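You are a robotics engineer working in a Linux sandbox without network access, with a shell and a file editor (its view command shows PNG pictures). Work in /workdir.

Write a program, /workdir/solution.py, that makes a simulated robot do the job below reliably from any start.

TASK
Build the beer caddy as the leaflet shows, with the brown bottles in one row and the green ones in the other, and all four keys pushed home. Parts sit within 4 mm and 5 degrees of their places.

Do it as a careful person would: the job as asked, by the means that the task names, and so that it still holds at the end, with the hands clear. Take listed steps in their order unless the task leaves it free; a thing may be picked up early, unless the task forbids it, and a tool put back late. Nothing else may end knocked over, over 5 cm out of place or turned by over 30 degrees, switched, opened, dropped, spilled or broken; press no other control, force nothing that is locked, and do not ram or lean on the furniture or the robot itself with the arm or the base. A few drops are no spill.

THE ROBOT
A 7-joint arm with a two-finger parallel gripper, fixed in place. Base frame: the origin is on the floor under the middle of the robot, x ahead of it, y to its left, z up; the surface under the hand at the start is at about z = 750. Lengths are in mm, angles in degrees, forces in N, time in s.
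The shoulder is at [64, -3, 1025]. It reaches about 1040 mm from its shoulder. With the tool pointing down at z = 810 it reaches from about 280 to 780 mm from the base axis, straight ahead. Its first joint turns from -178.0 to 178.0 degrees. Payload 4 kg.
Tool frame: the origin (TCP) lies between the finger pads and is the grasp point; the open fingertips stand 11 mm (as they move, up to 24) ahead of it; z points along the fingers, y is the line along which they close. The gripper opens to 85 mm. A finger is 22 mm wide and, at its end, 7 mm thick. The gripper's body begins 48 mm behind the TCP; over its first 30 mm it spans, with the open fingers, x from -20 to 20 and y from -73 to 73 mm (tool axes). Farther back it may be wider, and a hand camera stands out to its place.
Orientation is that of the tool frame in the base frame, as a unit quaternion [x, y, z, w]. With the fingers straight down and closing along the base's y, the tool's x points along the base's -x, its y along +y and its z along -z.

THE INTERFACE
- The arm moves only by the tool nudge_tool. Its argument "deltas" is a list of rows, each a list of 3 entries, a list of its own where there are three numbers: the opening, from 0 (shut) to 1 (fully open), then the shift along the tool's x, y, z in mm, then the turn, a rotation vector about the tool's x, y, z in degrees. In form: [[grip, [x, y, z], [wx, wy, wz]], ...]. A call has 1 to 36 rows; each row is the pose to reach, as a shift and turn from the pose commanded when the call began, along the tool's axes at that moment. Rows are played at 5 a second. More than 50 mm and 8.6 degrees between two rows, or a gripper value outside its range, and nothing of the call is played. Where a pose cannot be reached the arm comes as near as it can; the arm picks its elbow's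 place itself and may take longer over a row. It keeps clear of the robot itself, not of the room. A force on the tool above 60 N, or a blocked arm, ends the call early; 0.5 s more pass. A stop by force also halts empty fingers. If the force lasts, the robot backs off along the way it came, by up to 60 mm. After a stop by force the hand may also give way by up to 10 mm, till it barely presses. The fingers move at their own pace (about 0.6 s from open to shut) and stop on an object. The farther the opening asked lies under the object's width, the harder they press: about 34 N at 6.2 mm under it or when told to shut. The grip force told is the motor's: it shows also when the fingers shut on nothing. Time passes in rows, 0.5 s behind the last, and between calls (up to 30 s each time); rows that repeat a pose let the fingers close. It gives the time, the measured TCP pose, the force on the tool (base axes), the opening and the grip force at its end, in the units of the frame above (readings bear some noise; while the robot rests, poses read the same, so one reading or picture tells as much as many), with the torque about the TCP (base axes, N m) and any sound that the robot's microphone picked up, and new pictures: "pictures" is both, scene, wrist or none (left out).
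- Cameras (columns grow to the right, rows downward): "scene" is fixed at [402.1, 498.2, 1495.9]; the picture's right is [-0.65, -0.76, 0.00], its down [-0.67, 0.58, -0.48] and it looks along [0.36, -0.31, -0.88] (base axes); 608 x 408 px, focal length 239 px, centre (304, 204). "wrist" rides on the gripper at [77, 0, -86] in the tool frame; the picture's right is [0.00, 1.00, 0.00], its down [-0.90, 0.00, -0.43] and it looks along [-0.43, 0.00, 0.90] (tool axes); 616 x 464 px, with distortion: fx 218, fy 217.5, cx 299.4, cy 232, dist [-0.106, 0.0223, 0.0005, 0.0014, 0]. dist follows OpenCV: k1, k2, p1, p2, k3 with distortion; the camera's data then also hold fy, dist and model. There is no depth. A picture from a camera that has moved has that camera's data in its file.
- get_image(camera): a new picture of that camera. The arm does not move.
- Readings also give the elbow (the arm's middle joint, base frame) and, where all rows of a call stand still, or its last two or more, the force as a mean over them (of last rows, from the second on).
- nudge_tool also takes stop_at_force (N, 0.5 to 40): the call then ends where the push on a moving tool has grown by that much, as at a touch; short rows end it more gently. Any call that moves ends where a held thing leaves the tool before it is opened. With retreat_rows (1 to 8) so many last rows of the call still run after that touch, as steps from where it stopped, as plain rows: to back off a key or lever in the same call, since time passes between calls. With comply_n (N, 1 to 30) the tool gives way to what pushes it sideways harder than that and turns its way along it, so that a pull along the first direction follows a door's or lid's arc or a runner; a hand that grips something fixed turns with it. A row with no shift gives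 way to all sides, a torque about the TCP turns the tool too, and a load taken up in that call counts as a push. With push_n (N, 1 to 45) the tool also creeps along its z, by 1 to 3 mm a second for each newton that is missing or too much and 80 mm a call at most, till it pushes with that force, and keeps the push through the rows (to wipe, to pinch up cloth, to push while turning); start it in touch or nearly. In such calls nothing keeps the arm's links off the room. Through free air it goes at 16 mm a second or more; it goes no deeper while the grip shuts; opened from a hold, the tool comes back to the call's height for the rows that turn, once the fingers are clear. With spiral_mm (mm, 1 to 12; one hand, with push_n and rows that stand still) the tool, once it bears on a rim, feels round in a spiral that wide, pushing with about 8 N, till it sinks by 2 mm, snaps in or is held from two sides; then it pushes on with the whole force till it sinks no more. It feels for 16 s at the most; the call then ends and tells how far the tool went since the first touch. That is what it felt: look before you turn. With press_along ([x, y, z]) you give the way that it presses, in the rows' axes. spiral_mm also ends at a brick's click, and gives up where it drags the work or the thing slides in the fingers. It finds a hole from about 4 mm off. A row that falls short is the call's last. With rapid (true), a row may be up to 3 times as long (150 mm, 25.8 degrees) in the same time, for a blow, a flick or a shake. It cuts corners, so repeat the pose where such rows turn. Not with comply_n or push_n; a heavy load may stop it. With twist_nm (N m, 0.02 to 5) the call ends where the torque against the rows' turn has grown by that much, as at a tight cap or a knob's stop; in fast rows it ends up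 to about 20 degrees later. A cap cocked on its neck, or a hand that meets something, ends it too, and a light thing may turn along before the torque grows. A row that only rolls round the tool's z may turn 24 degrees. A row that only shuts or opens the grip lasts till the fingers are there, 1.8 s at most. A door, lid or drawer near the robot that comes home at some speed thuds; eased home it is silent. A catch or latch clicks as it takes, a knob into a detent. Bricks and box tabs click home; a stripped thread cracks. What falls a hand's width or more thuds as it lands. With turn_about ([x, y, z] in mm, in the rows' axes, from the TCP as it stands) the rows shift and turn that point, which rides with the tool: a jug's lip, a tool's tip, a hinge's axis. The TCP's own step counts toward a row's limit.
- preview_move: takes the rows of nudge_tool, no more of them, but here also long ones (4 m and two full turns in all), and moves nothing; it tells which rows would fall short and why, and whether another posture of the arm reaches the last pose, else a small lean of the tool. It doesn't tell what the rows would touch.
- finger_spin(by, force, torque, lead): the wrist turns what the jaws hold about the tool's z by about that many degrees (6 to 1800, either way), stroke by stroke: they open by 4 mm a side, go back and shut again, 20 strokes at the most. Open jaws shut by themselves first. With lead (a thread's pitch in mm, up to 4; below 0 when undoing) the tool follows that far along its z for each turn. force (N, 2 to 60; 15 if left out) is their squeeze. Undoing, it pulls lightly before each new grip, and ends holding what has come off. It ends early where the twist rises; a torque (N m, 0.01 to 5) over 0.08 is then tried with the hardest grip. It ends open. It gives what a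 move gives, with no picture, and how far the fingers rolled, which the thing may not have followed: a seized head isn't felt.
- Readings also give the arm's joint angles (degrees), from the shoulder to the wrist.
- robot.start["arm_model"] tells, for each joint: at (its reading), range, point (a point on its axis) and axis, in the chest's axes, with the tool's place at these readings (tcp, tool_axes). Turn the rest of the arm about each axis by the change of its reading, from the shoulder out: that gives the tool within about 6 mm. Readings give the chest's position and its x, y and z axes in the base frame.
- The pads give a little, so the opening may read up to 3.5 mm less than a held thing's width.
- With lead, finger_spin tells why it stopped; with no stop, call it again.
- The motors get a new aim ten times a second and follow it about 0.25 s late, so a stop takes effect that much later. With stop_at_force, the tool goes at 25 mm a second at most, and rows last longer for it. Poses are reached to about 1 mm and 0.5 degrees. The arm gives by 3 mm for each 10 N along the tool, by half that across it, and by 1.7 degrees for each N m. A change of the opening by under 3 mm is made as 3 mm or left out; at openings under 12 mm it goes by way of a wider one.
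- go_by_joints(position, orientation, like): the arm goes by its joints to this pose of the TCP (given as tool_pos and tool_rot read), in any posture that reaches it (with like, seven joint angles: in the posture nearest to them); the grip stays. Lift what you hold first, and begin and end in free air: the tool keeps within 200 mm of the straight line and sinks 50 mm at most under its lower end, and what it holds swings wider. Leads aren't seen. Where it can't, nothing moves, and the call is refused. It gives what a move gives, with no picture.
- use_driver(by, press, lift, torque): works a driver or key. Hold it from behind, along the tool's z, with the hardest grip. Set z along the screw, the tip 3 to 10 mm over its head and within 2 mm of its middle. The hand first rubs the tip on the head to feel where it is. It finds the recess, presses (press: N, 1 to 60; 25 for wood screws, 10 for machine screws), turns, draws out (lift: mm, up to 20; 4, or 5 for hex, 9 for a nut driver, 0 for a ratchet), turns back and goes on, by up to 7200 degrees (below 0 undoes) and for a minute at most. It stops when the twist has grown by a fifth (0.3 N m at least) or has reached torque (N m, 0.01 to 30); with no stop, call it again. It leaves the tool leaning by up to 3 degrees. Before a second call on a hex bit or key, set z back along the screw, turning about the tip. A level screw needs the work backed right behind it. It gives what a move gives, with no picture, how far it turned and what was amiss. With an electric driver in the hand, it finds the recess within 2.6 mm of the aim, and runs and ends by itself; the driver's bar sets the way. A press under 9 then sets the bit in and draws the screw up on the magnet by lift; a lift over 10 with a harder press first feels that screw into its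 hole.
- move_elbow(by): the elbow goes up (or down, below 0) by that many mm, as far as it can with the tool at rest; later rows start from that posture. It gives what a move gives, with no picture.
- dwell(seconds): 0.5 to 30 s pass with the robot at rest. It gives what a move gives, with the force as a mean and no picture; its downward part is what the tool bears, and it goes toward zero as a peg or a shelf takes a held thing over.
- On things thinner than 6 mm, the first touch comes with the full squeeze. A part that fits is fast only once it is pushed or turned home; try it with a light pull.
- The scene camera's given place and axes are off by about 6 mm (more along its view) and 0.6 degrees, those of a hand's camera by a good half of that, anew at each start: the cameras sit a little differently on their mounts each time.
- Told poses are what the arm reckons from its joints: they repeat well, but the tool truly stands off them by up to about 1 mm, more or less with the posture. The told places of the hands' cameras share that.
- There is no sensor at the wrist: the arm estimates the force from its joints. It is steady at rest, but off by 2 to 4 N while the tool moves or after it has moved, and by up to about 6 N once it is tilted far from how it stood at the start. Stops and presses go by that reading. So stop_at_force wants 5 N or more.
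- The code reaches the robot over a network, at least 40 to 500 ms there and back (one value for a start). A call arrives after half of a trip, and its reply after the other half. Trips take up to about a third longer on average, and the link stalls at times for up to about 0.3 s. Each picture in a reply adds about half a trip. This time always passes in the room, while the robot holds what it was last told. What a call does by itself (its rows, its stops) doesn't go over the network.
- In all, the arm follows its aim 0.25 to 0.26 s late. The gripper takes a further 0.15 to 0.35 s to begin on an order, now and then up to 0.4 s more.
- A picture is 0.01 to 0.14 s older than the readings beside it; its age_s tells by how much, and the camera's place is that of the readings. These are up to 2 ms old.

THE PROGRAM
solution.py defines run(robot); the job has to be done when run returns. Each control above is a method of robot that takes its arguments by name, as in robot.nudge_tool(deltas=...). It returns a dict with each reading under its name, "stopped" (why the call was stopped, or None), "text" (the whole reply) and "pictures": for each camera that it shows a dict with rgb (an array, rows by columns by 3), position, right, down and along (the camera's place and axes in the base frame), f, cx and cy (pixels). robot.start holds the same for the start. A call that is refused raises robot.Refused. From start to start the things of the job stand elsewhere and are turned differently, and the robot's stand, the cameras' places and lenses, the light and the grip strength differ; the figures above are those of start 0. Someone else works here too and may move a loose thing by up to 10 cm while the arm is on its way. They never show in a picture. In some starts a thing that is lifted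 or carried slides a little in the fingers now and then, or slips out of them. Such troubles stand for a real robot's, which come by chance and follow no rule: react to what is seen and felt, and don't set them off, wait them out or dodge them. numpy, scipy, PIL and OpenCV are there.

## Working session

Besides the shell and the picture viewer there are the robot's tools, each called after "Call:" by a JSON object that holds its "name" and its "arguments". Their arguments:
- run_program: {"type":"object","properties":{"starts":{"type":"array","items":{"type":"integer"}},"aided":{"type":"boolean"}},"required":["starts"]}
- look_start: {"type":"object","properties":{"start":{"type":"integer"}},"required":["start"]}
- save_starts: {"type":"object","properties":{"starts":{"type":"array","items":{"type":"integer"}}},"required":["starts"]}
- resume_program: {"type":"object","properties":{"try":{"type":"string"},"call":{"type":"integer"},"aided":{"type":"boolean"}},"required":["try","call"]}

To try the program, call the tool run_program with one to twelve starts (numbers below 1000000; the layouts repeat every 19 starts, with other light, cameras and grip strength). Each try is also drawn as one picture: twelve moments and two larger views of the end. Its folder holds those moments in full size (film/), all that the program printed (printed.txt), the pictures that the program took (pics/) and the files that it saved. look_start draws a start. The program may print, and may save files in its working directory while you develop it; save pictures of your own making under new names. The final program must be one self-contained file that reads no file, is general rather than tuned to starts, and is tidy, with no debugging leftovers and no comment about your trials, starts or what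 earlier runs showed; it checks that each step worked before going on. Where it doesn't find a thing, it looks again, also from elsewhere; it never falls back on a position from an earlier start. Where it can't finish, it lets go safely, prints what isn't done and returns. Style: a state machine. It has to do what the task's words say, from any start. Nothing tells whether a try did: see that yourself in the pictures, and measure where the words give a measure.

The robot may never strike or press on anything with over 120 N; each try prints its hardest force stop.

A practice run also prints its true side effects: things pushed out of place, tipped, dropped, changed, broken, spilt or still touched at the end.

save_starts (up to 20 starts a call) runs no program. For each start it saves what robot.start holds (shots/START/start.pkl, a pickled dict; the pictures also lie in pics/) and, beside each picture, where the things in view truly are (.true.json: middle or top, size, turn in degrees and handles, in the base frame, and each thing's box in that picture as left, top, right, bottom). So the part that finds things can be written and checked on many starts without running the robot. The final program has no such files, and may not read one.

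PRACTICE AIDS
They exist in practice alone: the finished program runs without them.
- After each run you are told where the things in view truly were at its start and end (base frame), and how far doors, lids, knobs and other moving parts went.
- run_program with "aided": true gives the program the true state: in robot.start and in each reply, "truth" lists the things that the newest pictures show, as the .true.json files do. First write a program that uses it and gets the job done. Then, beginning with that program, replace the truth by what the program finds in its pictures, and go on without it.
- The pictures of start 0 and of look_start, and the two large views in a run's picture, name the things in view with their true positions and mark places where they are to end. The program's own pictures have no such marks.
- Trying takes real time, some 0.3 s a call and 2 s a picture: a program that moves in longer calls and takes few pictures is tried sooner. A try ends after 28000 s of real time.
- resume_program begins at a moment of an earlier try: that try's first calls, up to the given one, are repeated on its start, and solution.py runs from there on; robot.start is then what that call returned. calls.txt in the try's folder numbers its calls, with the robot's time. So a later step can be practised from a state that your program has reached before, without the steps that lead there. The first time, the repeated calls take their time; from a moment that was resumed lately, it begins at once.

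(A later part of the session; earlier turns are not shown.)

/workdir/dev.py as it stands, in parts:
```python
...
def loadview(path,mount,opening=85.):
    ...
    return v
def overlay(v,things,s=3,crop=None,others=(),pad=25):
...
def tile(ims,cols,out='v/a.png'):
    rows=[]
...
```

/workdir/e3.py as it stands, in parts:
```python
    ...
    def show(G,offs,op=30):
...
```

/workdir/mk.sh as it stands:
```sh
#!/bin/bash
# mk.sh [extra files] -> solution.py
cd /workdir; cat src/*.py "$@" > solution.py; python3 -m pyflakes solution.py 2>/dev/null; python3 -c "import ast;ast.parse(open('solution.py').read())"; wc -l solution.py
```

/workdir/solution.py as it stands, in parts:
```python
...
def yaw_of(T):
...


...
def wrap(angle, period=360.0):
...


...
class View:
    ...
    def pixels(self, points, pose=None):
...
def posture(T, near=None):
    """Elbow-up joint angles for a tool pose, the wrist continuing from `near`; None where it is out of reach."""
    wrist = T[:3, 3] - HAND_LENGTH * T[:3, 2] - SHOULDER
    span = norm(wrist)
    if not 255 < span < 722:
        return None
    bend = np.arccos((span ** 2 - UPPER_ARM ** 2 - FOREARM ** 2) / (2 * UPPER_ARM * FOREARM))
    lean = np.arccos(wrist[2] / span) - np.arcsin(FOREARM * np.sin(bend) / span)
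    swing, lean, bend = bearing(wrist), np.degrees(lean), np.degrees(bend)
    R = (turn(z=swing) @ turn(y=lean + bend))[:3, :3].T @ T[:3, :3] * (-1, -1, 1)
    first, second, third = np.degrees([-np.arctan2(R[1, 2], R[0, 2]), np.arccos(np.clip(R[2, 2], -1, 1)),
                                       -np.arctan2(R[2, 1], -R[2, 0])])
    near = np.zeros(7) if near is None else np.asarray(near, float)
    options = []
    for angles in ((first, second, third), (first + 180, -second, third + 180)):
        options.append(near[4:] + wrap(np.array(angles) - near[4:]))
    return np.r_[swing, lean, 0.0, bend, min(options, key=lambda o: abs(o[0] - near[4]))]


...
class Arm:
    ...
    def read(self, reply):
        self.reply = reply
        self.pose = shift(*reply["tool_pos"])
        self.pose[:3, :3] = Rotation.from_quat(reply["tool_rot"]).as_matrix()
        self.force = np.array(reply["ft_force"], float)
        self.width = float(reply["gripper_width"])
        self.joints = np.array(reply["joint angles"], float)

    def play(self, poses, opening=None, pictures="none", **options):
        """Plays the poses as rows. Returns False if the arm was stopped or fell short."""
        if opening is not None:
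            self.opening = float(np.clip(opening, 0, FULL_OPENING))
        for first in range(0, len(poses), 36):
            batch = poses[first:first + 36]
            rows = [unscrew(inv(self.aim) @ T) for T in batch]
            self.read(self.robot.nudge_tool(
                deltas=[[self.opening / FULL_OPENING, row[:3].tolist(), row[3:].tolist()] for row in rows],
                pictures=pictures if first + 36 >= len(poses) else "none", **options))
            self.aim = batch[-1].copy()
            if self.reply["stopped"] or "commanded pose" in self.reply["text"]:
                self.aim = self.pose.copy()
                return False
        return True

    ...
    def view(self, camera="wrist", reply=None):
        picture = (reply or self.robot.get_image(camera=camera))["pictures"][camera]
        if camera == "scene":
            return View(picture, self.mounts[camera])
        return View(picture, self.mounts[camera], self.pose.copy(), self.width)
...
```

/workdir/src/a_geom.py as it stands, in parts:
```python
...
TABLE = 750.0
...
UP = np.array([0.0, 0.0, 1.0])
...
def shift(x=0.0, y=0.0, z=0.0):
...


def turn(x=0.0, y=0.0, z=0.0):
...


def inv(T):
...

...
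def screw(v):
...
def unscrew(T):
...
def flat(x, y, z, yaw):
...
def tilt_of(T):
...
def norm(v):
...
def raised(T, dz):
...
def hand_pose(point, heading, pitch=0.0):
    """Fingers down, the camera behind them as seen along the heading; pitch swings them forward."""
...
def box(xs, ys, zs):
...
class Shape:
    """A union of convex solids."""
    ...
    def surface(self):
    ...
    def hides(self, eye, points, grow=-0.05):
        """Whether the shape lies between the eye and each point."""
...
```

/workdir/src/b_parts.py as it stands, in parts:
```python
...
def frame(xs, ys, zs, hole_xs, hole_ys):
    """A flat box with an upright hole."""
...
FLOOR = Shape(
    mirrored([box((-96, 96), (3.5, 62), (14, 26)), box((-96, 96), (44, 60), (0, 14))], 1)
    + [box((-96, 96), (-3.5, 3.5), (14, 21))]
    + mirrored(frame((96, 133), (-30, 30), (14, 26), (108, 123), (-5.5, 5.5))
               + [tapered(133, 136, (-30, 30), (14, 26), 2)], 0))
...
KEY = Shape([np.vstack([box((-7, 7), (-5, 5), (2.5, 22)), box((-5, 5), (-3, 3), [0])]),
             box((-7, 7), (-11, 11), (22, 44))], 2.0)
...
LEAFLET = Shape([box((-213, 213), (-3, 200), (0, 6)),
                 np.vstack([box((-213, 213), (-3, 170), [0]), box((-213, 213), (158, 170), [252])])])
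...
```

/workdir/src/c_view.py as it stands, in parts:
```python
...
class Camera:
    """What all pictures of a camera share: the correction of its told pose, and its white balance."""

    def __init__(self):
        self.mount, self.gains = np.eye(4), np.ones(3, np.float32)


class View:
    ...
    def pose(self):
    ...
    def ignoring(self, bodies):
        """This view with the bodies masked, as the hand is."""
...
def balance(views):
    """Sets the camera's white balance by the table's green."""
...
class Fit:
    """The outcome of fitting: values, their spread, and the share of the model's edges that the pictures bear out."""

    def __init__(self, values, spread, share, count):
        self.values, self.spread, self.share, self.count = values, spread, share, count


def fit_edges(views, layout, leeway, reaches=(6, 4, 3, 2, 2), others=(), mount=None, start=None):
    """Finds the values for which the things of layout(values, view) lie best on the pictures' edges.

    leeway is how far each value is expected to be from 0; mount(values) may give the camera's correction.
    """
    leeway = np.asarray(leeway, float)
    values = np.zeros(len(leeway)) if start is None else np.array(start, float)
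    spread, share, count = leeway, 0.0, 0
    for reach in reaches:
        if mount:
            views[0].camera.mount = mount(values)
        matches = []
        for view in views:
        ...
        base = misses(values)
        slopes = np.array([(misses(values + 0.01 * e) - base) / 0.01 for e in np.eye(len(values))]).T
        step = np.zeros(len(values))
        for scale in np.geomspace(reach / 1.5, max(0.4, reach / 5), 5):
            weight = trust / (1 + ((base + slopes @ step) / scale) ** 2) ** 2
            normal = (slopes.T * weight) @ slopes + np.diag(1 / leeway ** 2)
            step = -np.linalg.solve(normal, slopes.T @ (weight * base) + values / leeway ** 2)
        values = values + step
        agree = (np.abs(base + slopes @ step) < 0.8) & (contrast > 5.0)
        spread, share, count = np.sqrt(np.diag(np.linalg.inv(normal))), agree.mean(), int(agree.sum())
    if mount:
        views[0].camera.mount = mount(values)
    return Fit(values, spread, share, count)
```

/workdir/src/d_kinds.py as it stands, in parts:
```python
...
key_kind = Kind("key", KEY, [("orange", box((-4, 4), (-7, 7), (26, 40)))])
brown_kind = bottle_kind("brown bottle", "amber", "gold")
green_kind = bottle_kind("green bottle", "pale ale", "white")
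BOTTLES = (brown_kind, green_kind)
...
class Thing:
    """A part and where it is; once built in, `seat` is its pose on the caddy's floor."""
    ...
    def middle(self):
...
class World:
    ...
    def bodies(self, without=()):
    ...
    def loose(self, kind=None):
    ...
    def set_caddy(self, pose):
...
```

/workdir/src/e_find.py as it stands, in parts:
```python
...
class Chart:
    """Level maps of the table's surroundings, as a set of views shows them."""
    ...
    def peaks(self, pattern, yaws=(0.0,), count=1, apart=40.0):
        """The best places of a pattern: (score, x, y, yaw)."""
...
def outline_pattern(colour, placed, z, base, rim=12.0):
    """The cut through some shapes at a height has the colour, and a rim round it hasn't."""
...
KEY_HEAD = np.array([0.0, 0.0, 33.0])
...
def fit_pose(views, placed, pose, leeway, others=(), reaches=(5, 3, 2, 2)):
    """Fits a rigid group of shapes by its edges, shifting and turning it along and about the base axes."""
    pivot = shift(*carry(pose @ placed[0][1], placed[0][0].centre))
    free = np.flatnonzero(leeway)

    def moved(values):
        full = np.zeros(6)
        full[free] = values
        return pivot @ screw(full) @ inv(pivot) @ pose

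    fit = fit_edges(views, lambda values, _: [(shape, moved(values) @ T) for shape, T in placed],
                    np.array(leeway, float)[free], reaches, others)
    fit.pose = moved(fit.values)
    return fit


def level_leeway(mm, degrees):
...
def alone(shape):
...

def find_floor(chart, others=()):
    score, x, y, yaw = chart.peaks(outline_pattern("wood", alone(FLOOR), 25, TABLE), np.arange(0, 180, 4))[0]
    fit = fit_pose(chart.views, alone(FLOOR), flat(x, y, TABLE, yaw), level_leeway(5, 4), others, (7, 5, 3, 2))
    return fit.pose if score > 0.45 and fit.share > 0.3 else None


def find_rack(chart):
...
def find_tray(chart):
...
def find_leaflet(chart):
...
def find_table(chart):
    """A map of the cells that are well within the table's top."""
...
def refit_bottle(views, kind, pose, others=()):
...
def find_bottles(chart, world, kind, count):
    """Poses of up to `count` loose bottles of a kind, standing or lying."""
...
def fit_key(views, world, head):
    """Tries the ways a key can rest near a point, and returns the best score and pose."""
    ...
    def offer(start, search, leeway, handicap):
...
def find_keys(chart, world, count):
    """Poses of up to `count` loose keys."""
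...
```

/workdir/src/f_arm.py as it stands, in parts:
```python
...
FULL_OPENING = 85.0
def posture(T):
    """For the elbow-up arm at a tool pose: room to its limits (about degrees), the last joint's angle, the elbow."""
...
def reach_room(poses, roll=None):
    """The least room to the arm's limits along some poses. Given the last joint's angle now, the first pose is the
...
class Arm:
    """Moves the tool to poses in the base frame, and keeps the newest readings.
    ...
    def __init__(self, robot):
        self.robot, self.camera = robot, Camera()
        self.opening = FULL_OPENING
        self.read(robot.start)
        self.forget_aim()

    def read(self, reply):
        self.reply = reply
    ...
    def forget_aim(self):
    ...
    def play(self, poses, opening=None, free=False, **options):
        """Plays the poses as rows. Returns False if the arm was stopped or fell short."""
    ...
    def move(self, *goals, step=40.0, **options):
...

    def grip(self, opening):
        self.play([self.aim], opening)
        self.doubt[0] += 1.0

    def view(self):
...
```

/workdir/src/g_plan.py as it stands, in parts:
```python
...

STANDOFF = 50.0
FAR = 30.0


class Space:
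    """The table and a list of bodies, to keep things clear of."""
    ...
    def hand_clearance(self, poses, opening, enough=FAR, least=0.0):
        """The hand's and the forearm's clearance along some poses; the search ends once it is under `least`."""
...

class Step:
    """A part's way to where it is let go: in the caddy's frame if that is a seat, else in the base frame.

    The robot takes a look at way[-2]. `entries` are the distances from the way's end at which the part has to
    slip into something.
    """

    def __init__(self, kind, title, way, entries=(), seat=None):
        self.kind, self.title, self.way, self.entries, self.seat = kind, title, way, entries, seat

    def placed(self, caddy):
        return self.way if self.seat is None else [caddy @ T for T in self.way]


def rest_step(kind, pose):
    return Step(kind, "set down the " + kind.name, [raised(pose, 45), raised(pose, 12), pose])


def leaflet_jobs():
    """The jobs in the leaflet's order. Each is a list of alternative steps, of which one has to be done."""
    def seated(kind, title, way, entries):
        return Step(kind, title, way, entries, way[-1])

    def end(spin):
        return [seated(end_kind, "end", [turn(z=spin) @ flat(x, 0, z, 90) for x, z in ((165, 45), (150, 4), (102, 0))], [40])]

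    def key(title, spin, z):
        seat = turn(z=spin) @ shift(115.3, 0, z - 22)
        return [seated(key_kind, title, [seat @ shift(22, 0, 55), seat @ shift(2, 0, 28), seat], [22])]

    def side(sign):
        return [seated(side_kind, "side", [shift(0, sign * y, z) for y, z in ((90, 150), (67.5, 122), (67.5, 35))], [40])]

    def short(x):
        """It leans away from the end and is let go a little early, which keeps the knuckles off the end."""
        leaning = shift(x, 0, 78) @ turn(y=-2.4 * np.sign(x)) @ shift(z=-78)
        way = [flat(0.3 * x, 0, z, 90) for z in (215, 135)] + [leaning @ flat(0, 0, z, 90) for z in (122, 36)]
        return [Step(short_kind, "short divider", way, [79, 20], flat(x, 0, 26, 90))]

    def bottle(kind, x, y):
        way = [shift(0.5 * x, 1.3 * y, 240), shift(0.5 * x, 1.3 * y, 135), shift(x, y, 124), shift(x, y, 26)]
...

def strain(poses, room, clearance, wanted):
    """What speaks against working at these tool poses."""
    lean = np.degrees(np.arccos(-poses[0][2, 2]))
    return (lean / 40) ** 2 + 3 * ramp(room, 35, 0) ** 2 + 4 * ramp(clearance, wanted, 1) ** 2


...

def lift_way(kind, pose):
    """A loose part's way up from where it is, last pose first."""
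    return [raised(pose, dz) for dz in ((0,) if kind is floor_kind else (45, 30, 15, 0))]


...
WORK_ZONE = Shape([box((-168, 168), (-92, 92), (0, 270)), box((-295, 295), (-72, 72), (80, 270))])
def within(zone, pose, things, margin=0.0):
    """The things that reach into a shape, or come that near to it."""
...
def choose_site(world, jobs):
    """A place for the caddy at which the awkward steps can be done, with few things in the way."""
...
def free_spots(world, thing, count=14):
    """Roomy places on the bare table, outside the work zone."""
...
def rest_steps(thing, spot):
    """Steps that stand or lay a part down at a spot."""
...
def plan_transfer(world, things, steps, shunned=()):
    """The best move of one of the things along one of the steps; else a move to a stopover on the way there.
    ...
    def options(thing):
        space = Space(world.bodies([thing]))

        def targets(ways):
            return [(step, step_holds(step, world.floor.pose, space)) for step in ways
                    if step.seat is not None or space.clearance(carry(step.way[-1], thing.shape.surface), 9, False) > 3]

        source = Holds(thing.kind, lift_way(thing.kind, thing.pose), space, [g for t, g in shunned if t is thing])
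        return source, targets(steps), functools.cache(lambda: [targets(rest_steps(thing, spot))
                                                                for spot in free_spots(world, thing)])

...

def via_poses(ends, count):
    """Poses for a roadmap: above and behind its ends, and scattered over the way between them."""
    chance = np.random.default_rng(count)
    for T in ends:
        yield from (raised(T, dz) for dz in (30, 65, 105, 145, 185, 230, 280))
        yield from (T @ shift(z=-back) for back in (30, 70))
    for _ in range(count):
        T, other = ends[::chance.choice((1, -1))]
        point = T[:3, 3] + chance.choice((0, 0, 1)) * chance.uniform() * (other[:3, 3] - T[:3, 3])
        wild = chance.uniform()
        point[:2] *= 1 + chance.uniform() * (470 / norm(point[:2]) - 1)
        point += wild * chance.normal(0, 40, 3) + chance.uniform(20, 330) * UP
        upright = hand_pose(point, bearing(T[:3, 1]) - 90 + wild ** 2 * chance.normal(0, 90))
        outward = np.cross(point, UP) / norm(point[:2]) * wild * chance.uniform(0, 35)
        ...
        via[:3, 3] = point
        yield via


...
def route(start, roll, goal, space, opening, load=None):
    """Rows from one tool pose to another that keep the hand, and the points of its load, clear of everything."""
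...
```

```bash
cd /workdir && python3 - <<'E'
s=open('src/g_plan.py').read()
a=s.index('class Step:'); b=s.index('def strain(')
s=s[:a]+'''class Step:
    """A part's way to where it is let go: in the caddy's frame if that is a seat, else in the base frame.

    The robot takes a look at way[-3], and the last leg is straight. `entries` are the distances from the way's end
    at which the part has to slip into something.
    """

    def __init__(self, kind, title, way, entries=(), seat=None):
        self.kind, self.title, self.way, self.entries, self.seat = kind, title, way, entries, seat

    def placed(self, caddy):
        return self.way if self.seat is None else [caddy @ T for T in self.way]


def rest_step(kind, pose):
    return Step(kind, "set down the " + kind.name, [raised(pose, dz) for dz in (45, 18, 6, 0)])


def leaflet_jobs():
    """The jobs in the leaflet's order. Each is a list of alternative steps, of which one has to be done."""
    def seated(kind, title, way, entries):
        return Step(kind, title, way, entries, way[-1])

    def end(spin):
        way = [turn(z=spin) @ flat(x, 0, z, 90) for x, z in ((165, 45), (152, 10), (147, 0), (102, 0))]
        return [seated(end_kind, "end", way, [40])]

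    def key(title, spin, z):
        seat = turn(z=spin) @ shift(115.4, 0, z - 22)
        return [seated(key_kind, title, [seat @ shift(x, 0, z) for x, z in ((22, 55), (3, 30), (0, 25), (0, 0))], [22])]

    def side(sign):
        way = [shift(0, sign * y, z) for y, z in ((90, 150), (67.5, 124), (67.5, 119), (67.5, 35))]
        return [seated(side_kind, "side", way, [80, 40])]

    def short(x):
        """It leans away from the end and is let go a little early, which keeps the knuckles off the end."""
        leaning = shift(x, 0, 78) @ turn(y=-2.4 * np.sign(x)) @ shift(z=-78)
        way = [flat(0.3 * x, 0, z, 90) for z in (215, 135)] + [leaning @ flat(0, 0, z, 90) for z in (124, 119, 36)]
        return [Step(short_kind, "short divider", way, [79, 20], flat(x, 0, 26, 90))]

    def bottle(kind, x, y):
        way = [shift(0.5 * x, 1.3 * y, z) for z in (240, 135)] + [shift(x, y, z) for z in (124, 119, 26)]
        return [seated(kind, kind.name, way, [89, 60])]

    long_way = [flat(0, 0, 285, 20), flat(0, 0, 50, 20), shift(z=36), shift(z=30), shift(z=21)]
    handle_way = [shift(275, 0, 250), shift(254, 0, 238.1), shift(248, 0, 238.1), shift(0, 0, 238.1)]
    return ([end(0), end(180), key("floor key", 0, 26), key("floor key", 180, 26), side(1), side(-1),
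             [seated(long_kind, "long divider", long_way, [5])], short(32.2), short(-32.2)]
            + [bottle(kind, x, y) for kind, y in zip(BOTTLES, (33, -33)) for x in (65.6, -65.6, 0)]
            + [[seated(handle_kind, "handle", [turn(z=spin) @ T for T in handle_way], [244, 40]) for spin in (0, 180)],
               key("handle key", 0, 254), key("handle key", 180, 254)])


'''+s[b:]
s=s.replace("(0,) if kind is floor_kind else (45, 30, 15, 0))]","(45, 30, 15, 0))]").replace("for dz in ((45, 30, 15, 0))]","for dz in (LIFT, 30, 15, 0)]").replace("def lift_way(kind, pose)","def lift_way(pose)").replace("lift_way(thing.kind, thing.pose)","lift_way(thing.pose)")
s=s.replace("STANDOFF = 50.0\n","STANDOFF = 50.0\nLIFT = 45.0\n")
s=s.replace('''def via_poses(''','''def viewpoint(world, arm, thing, earlier, distances, pitches=(0, 25)):
    """A tool pose that shows a thing well, from another side than the earlier views."""
    space, others = Space(world.bodies()), world.bodies([thing])
    points = carry(thing.pose, thing.shape.surface[::len(thing.shape.surface) // 25])
    offers = []
    for heading, distance, pitch in itertools.product(range(0, 360, 30), distances, pitches):
        T = hand_pose(thing.middle, heading, pitch) @ shift(*-carry(arm.camera.place, distance * np.array([0, -0.2, 0.98])))
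        if reach_room([T]) > 8 and space.hand_clearance([T], FULL_OPENING, FAR, FAR) >= FAR:
            eye = carry(T, arm.camera.place[:3, 3])
            hidden = np.any([shape.hides(carry(inv(P), eye), carry(inv(P), points)) for shape, P in others], 0).mean()
            sight = (eye - thing.middle) / distance
            apart = min([1.0] + [norm(sight - (v.eye - thing.middle) / norm(v.eye - thing.middle)) for v in earlier])
            offers.append((6 * hidden + distance / 100 + abs(posture(T)[1] - arm.roll) / 120 - 4 * apart, T))
    return min(offers, key=lambda offer: offer[0])[1] if offers else None


def via_poses(''')
open('src/g_plan.py','w').write(s)

s=open('src/c_view.py').read()
s=s.replace('''    """What all pictures of a camera share: the correction of its told pose, and its white balance."""

    def __init__(self):
        self.mount, self.gains = np.eye(4), np.ones(3, np.float32)
''','''    """What all pictures of a camera share: its place on the hand, the correction of its told pose, its white balance."""

    def __init__(self):
        self.place, self.mount, self.gains = np.eye(4), np.eye(4), np.ones(3, np.float32)
''')
open('src/c_view.py','w').write(s)
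s=open('src/f_arm.py').read()
s=s.replace('''        self.read(robot.start)
        self.forget_aim()
''','''        self.read(robot.start)
        self.forget_aim()
        self.camera.place = inv(self.pose) @ self.view().told
''')
s=s.replace('''    def grip(self, opening):''','''    def give(self, force):
        """How far the arm gives way to a force."""
        along = self.pose[:3, 2]
        return 0.15 * (force + along * (along @ force))

    def grip(self, opening):''')
open('src/f_arm.py','w').write(s)

s=open('src/e_find.py').read()
s=s.replace('''def find_floor(chart, others=()):
    score, x, y, yaw = chart.peaks(outline_pattern("wood", alone(FLOOR), 25, TABLE), np.arange(0, 180, 4))[0]
    fit = fit_pose(chart.views, alone(FLOOR), flat(x, y, TABLE, yaw), level_leeway(5, 4), others, (7, 5, 3, 2))
    return fit.pose if score > 0.45 and fit.share > 0.3 else None
''','''def calibrate(views, floor, reaches, others=()):
    """Finds the correction of the camera's place together with the floor's pose. Returns that pose."""
    def moved(values):
        return floor @ flat(values[6], values[7], 0, values[8])

    fit = fit_edges(views, lambda values, _: [(FLOOR, moved(values))], (5, 5, 5, 0.6, 0.6, 0.6, 5, 5, 4), reaches, others,
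                    mount=lambda values: screw(values[:6]), start=np.r_[unscrew(views[0].camera.mount), 0, 0, 0])
    return moved(fit.values) if fit.share > 0.3 else None


def spot_floor(chart):
    score, x, y, yaw = chart.peaks(outline_pattern("wood", alone(FLOOR), 25, TABLE), np.arange(0, 180, 4))[0]
    return flat(x, y, TABLE, yaw) if score > 0.4 else None
''')
s+='''

def refit(views, world, thing):
    """Fits a loose part near its last pose. The fit's `found` tells whether the part is there."""
    others = world.bodies([thing])
    if thing.kind in BOTTLES:
        fit = refit_bottle(views, thing.kind, thing.pose, others)
    elif thing.kind is key_kind:
        resting = np.abs(thing.pose[2, :3]).max() > 0.999
        leeway = level_leeway(2, 5) if resting else (1.5, 1.5, 1, 3, 3, 3)
        fit = fit_pose(views, alone(KEY), thing.pose, leeway, others, (4, 3, 2, 2))
    else:
        fit = fit_pose(views, alone(thing.shape), thing.pose, level_leeway(3, 1.5), others, (6, 4, 3, 2))
    fit.found = fit.share > 0.25 and fit.count > 12
    return fit


def fit_hold(views, world, thing, held, leeway, reaches):
    """Fits a part's pose in the hand together with the caddy's pose. `leeway` is for sliding (mm) and swivelling."""
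    built = [t for t in world.built() if t is not thing]

    def poses(values):
        return screw(values[:6]) @ held, world.floor.pose @ flat(values[6], values[7], 0, values[8])

    def layout(values, view):
        hold, caddy = poses(values)
        return [(thing.shape, view.tool @ hold)] + [(t.shape, caddy @ t.seat) for t in built]

    slide, swivel = leeway
    fit = fit_edges(views, layout, (slide, 0.3, slide, 0.2, swivel, 0.3, 3, 3, 1.5), reaches, world.bodies(built + [thing]))
    fit.held, fit.caddy = poses(fit.values)
    return fit


def fit_seat(views, world, thing):
    """Fits the caddy's pose together with how far one of its parts is off its seat (in the part's axes)."""
    rest, pivot = [t for t in world.built() if t is not thing], shift(*thing.shape.centre)

    def caddy(values):
        return world.floor.pose @ flat(values[6], values[7], 0, values[8])

    def layout(values, _):
        T = caddy(values)
        return [(thing.shape, T @ thing.seat @ pivot @ screw(values[:6]) @ inv(pivot))] + [(t.shape, T @ t.seat) for t in rest]

    fit = fit_edges(views, layout, (2, 2, 2, 1.5, 1.5, 1.5, 3, 3, 1.5), (6, 4, 3, 2), world.bodies(world.built()))
    fit.caddy = caddy(fit.values)
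    return fit
'''
open('src/e_find.py','w').write(s)

s=open('src/c_view.py').read()
s=s.replace('''    """The outcome of fitting: values, their spread, and the share of the model's edges that the pictures bear out."""

    def __init__(self, values, spread, share, count):
        self.values, self.spread, self.share, self.count = values, spread, share, count
''','''    """The outcome of fitting: values, their spread, and how many of the first thing's edge points the pictures bear
    out, as a share and as a count."""

    def __init__(self, values, spread, share, count):
        self.values, self.spread, self.share, self.count = values, spread, share, count
''')
s=s.replace('''        agree = (np.abs(base + slopes @ step) < 0.8) & (contrast > 5.0)
        spread, share, count = np.sqrt(np.diag(np.linalg.inv(normal))), agree.mean(), int(agree.sum())
''','''        first = np.concatenate([np.full(len(m[2]), m[1] < group) for m in matches])
        count = int(np.sum(first & (np.abs(base + slopes @ step) < 0.8) & (contrast > 5.0)))
        spread, share = np.sqrt(np.diag(np.linalg.inv(normal))), count / max(first.sum(), 1)
''')
s=s.replace("others=(), mount=None, start=None):","others=(), mount=None, start=None, group=1):")
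s=s.replace("how many of the first thing's edge points the pictures bear\n    out,","how many edge points of the leading things the pictures\n    bear out,")
s=s.replace("    leeway is how far each value is expected to be from 0; mount(values) may give the camera's correction.\n","    leeway is how far each value is expected to be from 0; mount(values) may give the camera's correction. The\n    first `group` things are those whose agreement is counted.\n")
open('src/c_view.py','w').write(s)
s=open('src/e_find.py').read()
s=s.replace("np.array(leeway, float)[free], reaches, others)","np.array(leeway, float)[free], reaches, others, group=len(placed))")
open('src/e_find.py','w').write(s)
E
cat > src/h_job.py <<'E'


# ---------------------------------------------------------------- the job

SURVEY = [hand_pose(point, heading) for point, heading in (
    ((430, -280, 1130), -125), ((450, 0, 1130), -90), ((430, 330, 1130), -50), ((430, 470, 1110), -75),
    ((540, 330, 1080), 205), ((600, 60, 1080), 180), ((470, 180, 1130), 105), ((470, -150, 1130), 75))]
HEADROOM = Shape([box((230, 1100), (-750, 750), (TABLE, TABLE + 280))])


class Trouble(Exception):
    """Something did not go as planned."""


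class Job:
    """The state machine. Each state is a method that returns the next state, or None at the end."""

    def __init__(self, robot):
        self.arm, self.world, self.jobs = Arm(robot), World(), leaflet_jobs()
        self.done = 0
        self.transfer = self.steps = self.held = None
        self.shunned, self.troubles = [], 0

    def run(self, state):
        while state:
            try:
                state = state()
            except Trouble as trouble:
                print("Trouble:", trouble)
                state = self.recover

    # ------------------------------------------------------------ moving and looking

    def travel(self, goal, space=None):
        arm, load, carried = self.arm, None, []
        if self.held is not None:
            carried = [self.transfer.thing]
            load = carry(self.held, carried[0].shape.surface)
        rows = route(arm.aim, arm.roll, goal, space or Space(self.world.bodies(carried)), int(round(arm.width)), load)
        if rows is None:
            raise Trouble("there is no free way")
        if not arm.play(rows, free=True):
            raise Trouble("the arm was stopped on its way")

    def guarded(self, *goals, step=8.0, force=12.0):
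        if not self.arm.move(*goals, step=step, stop_at_force=force, free=True):
            raise Trouble("the hand touched something")

    def look_at(self, thing, count, distances):
        views = []
        for _ in range(count):
            goal = viewpoint(self.world, self.arm, thing, views, distances)
            if goal is not None:
                self.travel(goal)
                views.append(self.arm.view())
        return views

    def way(self):
        """The tool's poses that take the held part along its step."""
        transfer = self.transfer
        return [T @ transfer.put @ inv(self.held) for T in transfer.step.placed(self.world.floor.pose)]

    def short_of(self, goal, along):
        return (goal[:3, 3] - self.arm.pose[:3, 3]) @ along

    def touch(self, goal, along, force=7.0, farther=3):
        """Goes to a pose and a little beyond, till something bears the tool. Returns how far beyond that was."""
        push = self.arm.give(force * along)
        for count in range(1, farther + 1):
            aim = shift(*count * push) @ goal
            if not self.arm.move(aim, step=4, stop_at_force=force + 12) or self.short_of(aim, along) > 0.45 * push @ along:
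                break
        return -self.short_of(goal, along)

    # ------------------------------------------------------------ states: finding things

    def rise(self):
        arm = self.arm
        arm.move(raised(arm.aim, max(0.0, 1110 - arm.aim[2, 3])), opening=FULL_OPENING, free=True)
        return self.survey

    def survey(self):
        world, views = self.world, []
        for goal in sorted((SURVEY, SURVEY[::-1]), key=lambda poses: abs(posture(poses[0])[1] - self.arm.roll))[0]:
            self.travel(goal, Space([(HEADROOM, np.eye(4))]) if world.floor is None else None)
            views.append(self.arm.view())
        if world.floor is None:
            balance(views)
            floor = spot_floor(Chart(views))
            floor = None if floor is None else calibrate(views, floor, (9, 6, 4, 3, 2, 2))
            if floor is None:
                raise Trouble("the caddy's floor is not to be seen")
            world.chart = Chart(views)
            world.rack, world.tray = find_rack(world.chart), find_tray(world.chart)
            if world.rack is None or world.tray is None:
                raise Trouble("the rack or the tray is not to be seen")
            world.leaflet, world.table = find_leaflet(world.chart), find_table(world.chart)
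            world.floor = Thing(floor_kind, floor)
            world.floor.seat = np.eye(4)
            world.things = [world.floor, Thing(handle_kind, world.tray @ HANDLE_REST)]
            world.things += [Thing(kind, world.rack @ T) for kind, T in RACK_SLOTS]
        take_stock(Chart(views), world)
        return self.calibrate if world.site is None else self.plan

    def calibrate(self):
        world = self.world
        views = self.look_at(world.floor, 4, (230, 280, 330))
        floor = calibrate(views + world.chart.views, world.floor.pose, (3, 2, 2), world.bodies([world.floor]))
        if floor is None:
            raise Trouble("the caddy's floor is not where it was")
        world.set_caddy(floor)
        world.site = choose_site(world, self.jobs)
        if world.site is None:
            raise Trouble("there is no room to build in")
        return self.plan

    # ------------------------------------------------------------ states: moving one part

    def plan(self):
        world, floor = self.world, self.world.floor
        if self.done == len(self.jobs):
            return self.finish
        small = [t for t in world.loose() if t.kind in BOTTLES + (key_kind,)]
        astray = self.done == 0 and norm(carry(floor.pose, FLOOR.corners)[:, None] - carry(world.site, FLOOR.corners)).min(1).max() > 8
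        in_the_way = within(WORK_ZONE, world.site, small) + within(FLOOR, floor.pose, small, 4) if self.done < 4 else []
        if in_the_way:
            things = in_the_way[:1]
            self.steps = [step for spot in free_spots(world, things[0]) for step in rest_steps(things[0], spot)
                          if things[0].kind is key_kind or tilt_of(step.way[-1]) < 45]
        elif astray:
            things, self.steps = [floor], [rest_step(floor_kind, world.site)]
        else:
            self.steps = self.jobs[self.done]
            things = world.loose(self.steps[0].kind)
        self.transfer = plan_transfer(world, things, self.steps, self.shunned)
        if self.transfer is None:
            raise Trouble("no way to take a " + self.steps[0].kind.name)
        return self.inspect

    def inspect(self):
        """Keys and lying things get a closer look from two sides."""
        world, thing = self.world, self.transfer.thing
        if thing.kind is key_kind or tilt_of(thing.pose) > 45:
            views, before = self.look_at(thing, 2, (200, 250, 310, 380)), thing.pose
            if thing.kind is key_kind:
                score, thing.pose = fit_key(views, world, carry(thing.pose, KEY_HEAD))
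                found = score > 0.3
            else:
                fit = refit(views, world, thing)
                found, thing.pose = fit.found, fit.pose
            if not found:
                raise Trouble("the " + thing.kind.name + " is not where it was")
            thing.pose = min((thing.pose @ spin for spin in thing.kind.symmetries), key=lambda T: norm(unscrew(inv(before) @ T)[3:]))
            if norm(carry(thing.pose, thing.shape.corners) - carry(before, thing.shape.corners)).max() > 1.5:
                self.transfer = plan_transfer(world, [thing], self.steps, self.shunned)
                if self.transfer is None:
                    return self.plan
        return self.pick

    def pick(self):
        arm, transfer = self.arm, self.transfer
        thing, grasp = transfer.thing, transfer.grasp
        self.travel(thing.pose @ transfer.take @ grasp.hold @ shift(z=-STANDOFF))
        fit = refit([arm.view()], self.world, thing)
        if not fit.found:
            raise Trouble("the " + thing.kind.name + " is not where it was")
        thing.pose = fit.pose
        goal = thing.pose @ transfer.take @ grasp.hold
        arm.move(goal @ shift(z=-STANDOFF), opening=grasp.opening, free=True)
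        self.shunned.append((thing, grasp))
        self.guarded(goal @ shift(z=-12), goal, force=10)
        arm.grip(0)
        if abs(arm.width + 1 - grasp.width) > 3.5:
            raise Trouble("the fingers missed the " + thing.kind.name)
        self.shunned.pop()
        error = unscrew(inv(arm.pose) @ thing.pose @ transfer.take @ grasp.hold)
        self.held = screw(error * (1, 0, 1, 0, 1, 0)) @ inv(grasp.hold)
        self.guarded(raised(arm.aim, LIFT), force=25)
        return self.carry

    def carry(self):
        way = self.way()
        self.travel(way[0])
        if not self.arm.move(*way[:-2], step=16, free=True):
            raise Trouble("the part touched something")
        return self.align

    def align(self):
        """Measures where the part sits in the fingers and where the caddy is, and lines them up."""
        arm, world, thing = self.arm, self.world, self.transfer.thing
        for _ in range(3):
            fit = fit_hold([arm.view()], world, thing, self.held, (1.5, 0.7), (7, 5, 3, 2, 2))
            self.held = fit.held
            if thing is not world.floor:
                world.set_caddy(fit.caddy)
            goal = self.way()[-3]
            if norm(unscrew(inv(arm.pose) @ goal) * (1, 1, 1, 2, 2, 2)) < 3:
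                break
            self.guarded(goal, step=4)
        return self.insert

    def insert(self):
        arm, step = self.arm, self.transfer.step
        gate, end = self.way()[-2:]
        along = (end[:3, 3] - gate[:3, 3]) / norm(end[:3, 3] - gate[:3, 3])
        if step.kind is end_kind and step.seat is not None:
            self.guarded(raised(gate, 4), step=4)
            sunk = self.touch(gate, -UP)
            self.held = inv(gate) @ raised(gate @ self.held, sunk)
            gate, end = self.way()[-2:]
        arm.move(gate, step=4, free=step.kind is not end_kind)
        for entry in step.entries:
            self.enter(end, along, entry)
        if abs(along[2]) < 0.5:
            self.slide_home(along)
        else:
            self.guarded(shift(*-3 * along) @ end, step=5)
            if step.kind is short_kind and step.seat is not None:
                arm.move(end)
            else:
                beyond = self.touch(end, along)
                self.held = inv(end) @ shift(*-beyond * along) @ end @ self.held
                arm.move(shift(*beyond * along) @ end)
        return self.release

    def enter(self, end, along, entry):
        """Takes the part past a rim, feeling round in wider circles while it catches."""
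        arm = self.arm
        u = np.cross(along, (0.6, 0.8, 0.0) if abs(along[2]) > 0.5 else UP)
        u, v = u / norm(u), np.cross(along, u / norm(u))
        depths = np.arange(entry + 2.0, max(entry - 6.1, 0.9), -1.0)
        for radius in (0.0, 1.2, 2.2, 3.2):
            if not arm.move(shift(*-(entry + 3) * along) @ end, step=5, stop_at_force=14):
                raise Trouble("the part is stuck")
            rows = [shift(*-depth * along + radius * (np.cos(1.4 * i) * u + np.sin(1.4 * i) * v)) @ end
                    for i, depth in enumerate(depths)]
            inside = shift(*-depths[-1] * along) @ end
            if arm.play(rows + [inside], stop_at_force=14) and self.short_of(inside, along) < 1.8:
                return
            arm.move(shift(*-(entry + 4) * along) @ end, step=4, free=True)
        raise Trouble("the part does not go in")

    def slide_home(self, along):
        """Pushes the part on till it is seen to be in place; the caddy may be pushed along."""
        arm, world, thing = self.arm, self.world, self.transfer.thing
        for _ in range(4):
            over = 2.5 if thing.kind is end_kind else 0.0
            arm.move(shift(*over * along) @ self.way()[-1], step=5, stop_at_force=16)
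            fit = fit_hold([arm.view()], world, thing, self.held, (0.7, 0.4), (7, 5, 3, 2, 2))
            world.set_caddy(fit.caddy)
            if abs(self.short_of(self.way()[-1], along)) < 1.0:
                return

    def release(self):
        arm, transfer = self.arm, self.transfer
        thing, step = transfer.thing, transfer.step
        arm.grip(max(transfer.grasp.opening, 16))
        if step.seat is None:
            thing.pose = arm.pose @ self.held
        else:
            thing.seat = step.seat
            self.world.set_caddy(self.world.floor.pose)
        self.held = None
        self.guarded(arm.aim @ shift(z=-STANDOFF), force=15)
        return self.plan if step.seat is None else self.verify

    def verify(self):
        world, thing = self.world, self.transfer.thing
        fit = fit_seat([self.arm.view()], world, thing)
        world.set_caddy(fit.caddy)
        self.done += 1
        return self.plan

    def recover(self):
        return None

    def finish(self):
        self.travel(SURVEY[1])
        return None


def run(robot):
    job = Job(robot)
    job.run(job.rise)
E
cat >> src/e_find.py <<'E'


def take_stock(chart, world):
    """Finds the loose bottles and keys anew."""
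    world.things = [t for t in world.things if t.seat is not None or t.kind not in BOTTLES + (key_kind,)]
    for kind in BOTTLES:
        world.things += [Thing(kind, T) for T in find_bottles(chart, world, kind, 3 - len(world.built(kind)))]
    hiding = [(t.shape, t.pose) for t in world.things if t.kind in BOTTLES]
    hiding += [(LEAFLET, world.leaflet)] * (world.leaflet is not None)
    uncovered = Chart([view.ignoring(hiding) for view in chart.views])
    world.things += [Thing(key_kind, T) for T in find_keys(uncovered, world, 4 - len(world.built(key_kind)))]
E
cat t15.py; python3 -c "
import json;d=json.load(open('shots/0/pics/000_wrist.true.json')); print(d.keys()); print([t for t in d['things'] if 'key' in t['name']][:1])"
```

```text
exec(open('dev.py').read())
import time
W=pickle.load(open('worlds.pkl','rb'))
for k in map(int,sys.argv[1:]) if len(sys.argv)>1 else range(19):
    c,vs=cal_views(k); t=truth(k); w=World(); o=W[k]; t0=time.time(); LOG.clear()
    w.rack,w.tray,w.leaflet=o['rack'],o['tray'],o['leaflet']; w.things=[Thing(handle_kind,w.tray@HANDLE_REST)]
    K=find_keys(Chart([v.ignoring([(BOTTLE,T) for T in o['B']+o['G']]+[(LEAFLET,w.leaflet)]) for v in vs]),w,4)
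    print(k,'%.0fs'%(time.time()-t0),end=' ')
    for q in t['wedge key']:
        T=min(K,key=lambda T:norm(carry(T,KEY.centre)-q['centre'])); print('%.1f t%d/%d'%(norm(carry(T,KEY.centre)-q['centre']),tilt_of(T),q['tilt']),'y%d'%abs(wrap(yaw_of(T)-q['yaw'],180)) if q['tilt']==0 else '',end='| ')
    print(*['%.2f/%.2f'%x for x in LOG[0]]); o.update(K=K)
pickle.dump(W,open('worlds.pkl','wb'))
dict_keys(['time_s', 'things'])
[{'name': 'wedge key', 'centre': [545.0, 341.0, 780.0], 'size': [14.0, 22.0, 44.0], 'yaw': 67.0, 'tilt': 0, 'foot_top_z': [758.0, 802.0], 'box': [299, 286, 310, 306]}]
```

```bash
cd /workdir && cat > dbg.py <<'E'


# ================= dev only
import pickle as _pk, time as _time, os as _os, traceback as _tb, io as _io
np.set_printoptions(precision=1, suppress=True, linewidth=200)
RESUME = None
STOP = None
_G = globals()
_LOG = []
def _registry():
    reg = {}
    for n, v in list(_G.items()):
        if isinstance(v, (Shape, Kind)) or (isinstance(v, type) and v.__module__ == Job.__module__): reg[n] = v
        if isinstance(v, Kind):
            for i, g in enumerate(v.grasps): reg['%s#%d' % (n, i)] = g
    return reg
_REG = _registry(); _IDS = {id(v): n for n, v in _REG.items()}
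class _P(_pk.Pickler):
    def persistent_id(self, o):
        if isinstance(o, _Robot): return 'robot'
        if isinstance(o, View): return 'none'
        return _IDS.get(id(o))
class _U(_pk.Unpickler):
    def persistent_load(self, n): return _R[0] if n == 'robot' else None if n == 'none' else _REG[n]
_R = [None]
class _Robot:
    def __init__(s, r, n=0): s.r, s.n, s.start, s.Refused, s.truth, s.t = r, n, r.start, r.Refused, None, 0
    def __getattr__(s, name):
        f = getattr(s.r, name)
        def call(**k):
            out = f(**k); s.n += 1; s.t = out.get('time', s.t)
            if 'truth' in out and name == 'get_image': s.truth = out['truth']
            if name == 'nudge_tool':
                extra = {a: b for a, b in out.items() if a not in ('stopped', 'text', 'time', 'tool_pos', 'tool_rot', 'ft_force', 'ft_torque', 'gripper_width', 'finger_force', 'joint angles', 'elbow', 'chest position', 'chest axes', 'pictures', 'truth')}
                _F.write('   #%d rows %d sf %s p %s F %s w %.1f q %s %s %s\n' % (s.n, len(k['deltas']), k.get('stop_at_force'), np.array(out['tool_pos']), np.array(out['ft_force']), out['gripper_width'], np.round(out['joint angles']).astype(int), out['stopped'] or '', extra or ''))
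                if out['stopped'] or extra: _say('   #%d STOP' % s.n, out['stopped'], extra, np.array(out['ft_force']))
            return out
        return call
_F = open('detail.txt', 'w', buffering=1)
def _say(*a):
    _F.write(' '.join(map(str, a)) + '\n')
def _truth(kind, pose):
    tr = _R[0].truth
    if not tr: return ''
    tr = tr['things'] if isinstance(tr, dict) else tr
    c = carry(pose, kind.shape.centre); word = {'brown bottle': 'amber', 'green bottle': 'bottle'}.get(kind.name, kind.name)
    m = [t for t in tr if word in t['name'] and 'centre' in t]
    if not m: return 'T?'
    t = min(m, key=lambda t: norm(t['centre'] - c))
    return 'T-est %s yaw %.1f tilt %s/%.1f' % ((t['centre'] - c) @ pose[:3, :3], wrap(t['yaw'] - yaw_of(pose), 90), t['tilt'], tilt_of(pose))
_view0 = Arm.view
def _view(self):
    v = _view0(self); v.n = _R[0].n; return v
Arm.view = _view
def _rec(name, views, things):
    _LOG.append(dict(name=name, views=[(v.n, v.tool, v.opening) for v in views], mount=views[0].camera.mount, gains=views[0].camera.gains, things=[(_IDS[id(s)], T) for s, T in things]))
    return '[%d] %s pic %s' % (len(_LOG) - 1, name, [v.n for v in views])
def _wrap(name, report):
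    f = _G[name]
    def g(*a, **k):
        t = _time.process_time(); r = f(*a, **k)
        try: _say('  ', report(r, *a, **k), '(%.1fs)' % (_time.process_time() - t))
        except Exception: _say(_tb.format_exc())
        return r
    _G[name] = g
_wrap('refit', lambda f, views, w, th: '%s %s d %s sh %.2f n %d %s' % (_rec('refit', views, [(th.shape, f.pose)] + w.bodies([th])), th.kind.name, f.values, f.share, f.count, _truth(th.kind, f.pose)))
_wrap('fit_hold', lambda f, views, w, th, held, *a: '%s d %s sd %s sh %.2f n %d %s | caddy %s' % (_rec('hold', views, [(th.shape, views[-1].tool @ f.held)] + [(t.shape, f.caddy @ t.seat) for t in w.built() if t is not th]), f.values, f.spread[[0, 2, 4]], f.share, f.count, _truth(th.kind, views[-1].tool @ f.held), _truth(floor_kind, f.caddy)))
_wrap('fit_seat', lambda f, views, w, th: '%s d %s sd %s sh %.2f n %d %s' % (_rec('seat', views, [(t.shape, f.caddy @ t.seat) for t in w.built()]), f.values, f.spread[:6], f.share, f.count, _truth(th.kind, f.caddy @ th.seat)))
_wrap('fit_key', lambda r, views, w, head: '%s score %.2f at %s z %s %s' % (_rec('key', views, [(KEY, r[1])]), r[0], carry(r[1], KEY.centre), np.round(r[1][2, :3] * 100), _truth(key_kind, r[1])))
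_wrap('calibrate', lambda r, views, *a: 'mount %s %s' % (np.round(unscrew(views[0].camera.mount), 2).tolist(), None if r is None else (r[:2, 3], round(yaw_of(r), 2), _truth(floor_kind, r))))
_wrap('choose_site', lambda r, *a: 'site %s' % (None if r is None else (r[:2, 3], round(yaw_of(r))),))
_wrap('plan_transfer', lambda r, *a: 'plan %s' % (None if r is None else '%s: %s at %s tilt %d g%d -> %s' % (r.step.title, r.thing.kind.name, r.thing.middle, tilt_of(r.thing.pose), r.thing.kind.grasps.index(r.grasp), r.step.way[-1][:3, 3])))
_wrap('take_stock', lambda r, ch, w: '%s %s' % (_rec('stock', ch.views, w.bodies()), ['%s %d,%d t%d' % (t.kind.name[:5], *t.middle[:2], tilt_of(t.pose)) for t in w.loose()]))
_touch0 = Job.touch
def _touch(self, *a, **k):
    r = _touch0(self, *a, **k); _say('   touch beyond %.1f' % r); return r
Job.touch = _touch
def _save(job, name):
    _os.makedirs('st', exist_ok=True); ch = job.world.chart
    if ch is not None: keep = ch.maps, ch.grid; ch.maps, ch.grid = {}, None
    reply = job.arm.reply; job.arm.reply = None
    with open('st/%d_%s.pkl' % (_R[0].n, name), 'wb') as f: _P(f).dump((job, name, _R[0].n))
    job.arm.reply = reply
    if ch is not None: ch.maps, ch.grid = keep
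def _state(name):
    f = getattr(Job, name)
    def g(self):
        _say('%s  call %d t %.0f real %.0f job %d' % (name.upper(), _R[0].n, _R[0].t, _time.time() - _T0, self.done))
        if name in ('plan', 'carry', 'align', 'insert', 'recover', 'pick', 'finish', 'check'): _save(self, name)
        if STOP is not None and name == 'plan' and self.done >= STOP: return None
        try: return f(self)
        except Trouble as e: _say('TROUBLE', e); raise
    g.__name__ = name; setattr(Job, name, g)
for _n in 'rise survey calibrate plan inspect pick carry align insert release verify press recover check finish put_down give_up'.split():
    if hasattr(Job, _n): _state(_n)
def run(robot):
    global _T0
    _T0 = _time.time(); _R[0] = _Robot(robot)
    try:
        if RESUME:
            job, name, _R[0].n = _U(_io.BytesIO(__import__('base64').b64decode(RESUME))).load(); job.arm.read(robot.start)
            if job.world.chart is not None: job.world.chart.views = []
            fresh = Job.__new__(Job); a0 = Arm.__init__; Arm.__init__ = lambda s, r: None; fresh.__init__(None); Arm.__init__ = a0
            for k, v in fresh.__dict__.items(): job.__dict__.setdefault(k, v)
            if name == 'plan': job.jobs = fresh.jobs
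            job.run(getattr(job, name))
        else:
            job = Job(_R[0]); job.run(job.rise)
        print('END job', job.done, 'calls', _R[0].n, 't %.0f real %.0f' % (_R[0].t, _time.time() - _T0))
    except Exception:
        print(_tb.format_exc()[-900:])
    finally:
        _pk.dump(_LOG, open('log.pkl', 'wb'))
E
cat > mkd.sh <<'E'
#!/bin/bash
# mkd.sh [STOP job] [resume pickle] -> dev solution.py
cd /workdir; ./mk.sh dbg.py
[ -n "$1" ] && echo "STOP = $1" >> solution.py
[ -n "$2" ] && echo "RESUME = '$(base64 -w0 $2)'" >> solution.py
true
E
chmod +x mkd.sh; cat > show.py <<'E'
exec(open('/workdir/dev.py').read())
# show.py RUN idx[:view] ... [s=scale] [c=cols] [raw] [full]
run=glob.glob('/workdir/runs/%s_*'%sys.argv[1])[0]; L=pickle.load(open(run+'/log.pkl','rb')); opt=dict(a.split('=') for a in sys.argv[2:] if '=' in a); ims=[]
def logview(r,j,run=run):
    n,tool,op=r['views'][j]; cam=Camera(); cam.mount,cam.gains=r['mount'],r['gains']
    v=loadview(glob.glob(run+'/pics/%03d_wrist.png'%n)[0][:-4],cam,op); v.tool=tool; return v
if __name__=='__main__':
  for a in [a for a in sys.argv[2:] if a[0].isdigit()]:
    r=L[int(a.split(':')[0])]; th=[(globals()[n],T) for n,T in r['things'] if n not in('PEDESTAL','LEAFLET')]
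    for j in ([int(a.split(':')[1])] if ':' in a else range(len(r['views']))):
        v=logview(r,j); crop=(0,0,616,464)
        if 'full' not in sys.argv:
            P=v.pixels(carry(th[0][1],th[0][0].corners)); pad=int(opt.get('pad',25)); lo=np.clip(P.min(0)-pad,0,(600,450)); hi=np.clip(P.max(0)+pad,16,(616,464)); crop=(*lo,*hi)
        if 'crop' in opt: crop=eval(opt['crop'])
        if 'raw' in sys.argv or 'both' in sys.argv: ims.append(overlay(v,[],s=int(opt.get('s',2)),crop=crop))
        if 'raw' not in sys.argv: ims.append(overlay(v,th,s=int(opt.get('s',2)),crop=crop))
  tile(ims,int(opt.get('c',3)))
E
./mkd.sh 4
```

```text
1909 solution.py
```

Call:
{"name": "run_program", "arguments": {"starts": [5], "aided": true}}

```text
start 5: the program ran to its end; ended at 88 s after 28 calls; force stops 0; side effects: none; picture: runs/009_start5/film.png
truly, at the start (base frame, mm): caddy floor middle [541.0, -53.0, 763.0], turned -20.0 degrees; caddy end middle [498.0, -483.0, 892.0], turned -89.0 degrees; caddy side middle [497.0, -395.0, 798.0], turned 1.0 degrees; short divider middle [415.0, -264.0, 788.0], turned -89.0 degrees; caddy end middle [498.0, -439.0, 892.0], turned -89.0 degrees; caddy side middle [496.0, -351.0, 798.0], turned 1.0 degrees; short divider middle [575.0, -262.0, 788.0], turned -89.0 degrees; long divider middle [496.0, -307.0, 790.0], turned 1.0 degrees; caddy handle middle [480.0, 221.0, 778.0], turned 0.0 degrees; wedge key middle [556.0, 184.0, 780.0], turned 160.0 degrees; wedge key middle [481.0, 164.0, 780.0], turned 73.0 degrees; wedge key middle [281.0, 210.0, 761.0], turned 100.0 degrees; wedge key middle [669.0, 144.0, 772.0], turned 124.0 degrees; amber ale bottle middle [324.0, 297.0, 853.0], turned 171.0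 degrees; amber ale bottle middle [455.0, 300.0, 853.0], turned 56.0 degrees; amber ale bottle middle [566.0, 286.0, 853.0], turned 95.0 degrees
truly, at the end (base frame, mm): caddy floor middle [485.0, 30.0, 763.0], turned -19.0 degrees; caddy end middle [498.0, -483.0, 892.0], turned -89.0 degrees; caddy side middle [497.0, -395.0, 798.0], turned 1.0 degrees; short divider middle [415.0, -264.0, 788.0], turned -89.0 degrees; caddy end middle [498.0, -439.0, 892.0], turned -89.0 degrees; caddy side middle [496.0, -351.0, 798.0], turned 1.0 degrees; short divider middle [575.0, -262.0, 788.0], turned -89.0 degrees; long divider middle [496.0, -307.0, 790.0], turned 1.0 degrees; caddy handle middle [480.0, 221.0, 778.0], turned 0.0 degrees; wedge key middle [556.0, 184.0, 780.0], turned 160.0 degrees; wedge key middle [481.0, 164.0, 780.0], turned 73.0 degrees; wedge key middle [281.0, 210.0, 761.0], turned 100.0 degrees; wedge key middle [669.0, 144.0, 772.0], turned 124.0 degrees; amber ale bottle middle [324.0, 297.0, 853.0], turned 171.0 degrees; amber ale bottle middle [455.0, 300.0, 853.0], turned 56.0 degrees; amber ale bottle middle [566.0, 286.0, 853.0], turned 95.0 degrees
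Trouble: the floor is not where it was
END job 0 calls 28 t 88 real 86
```

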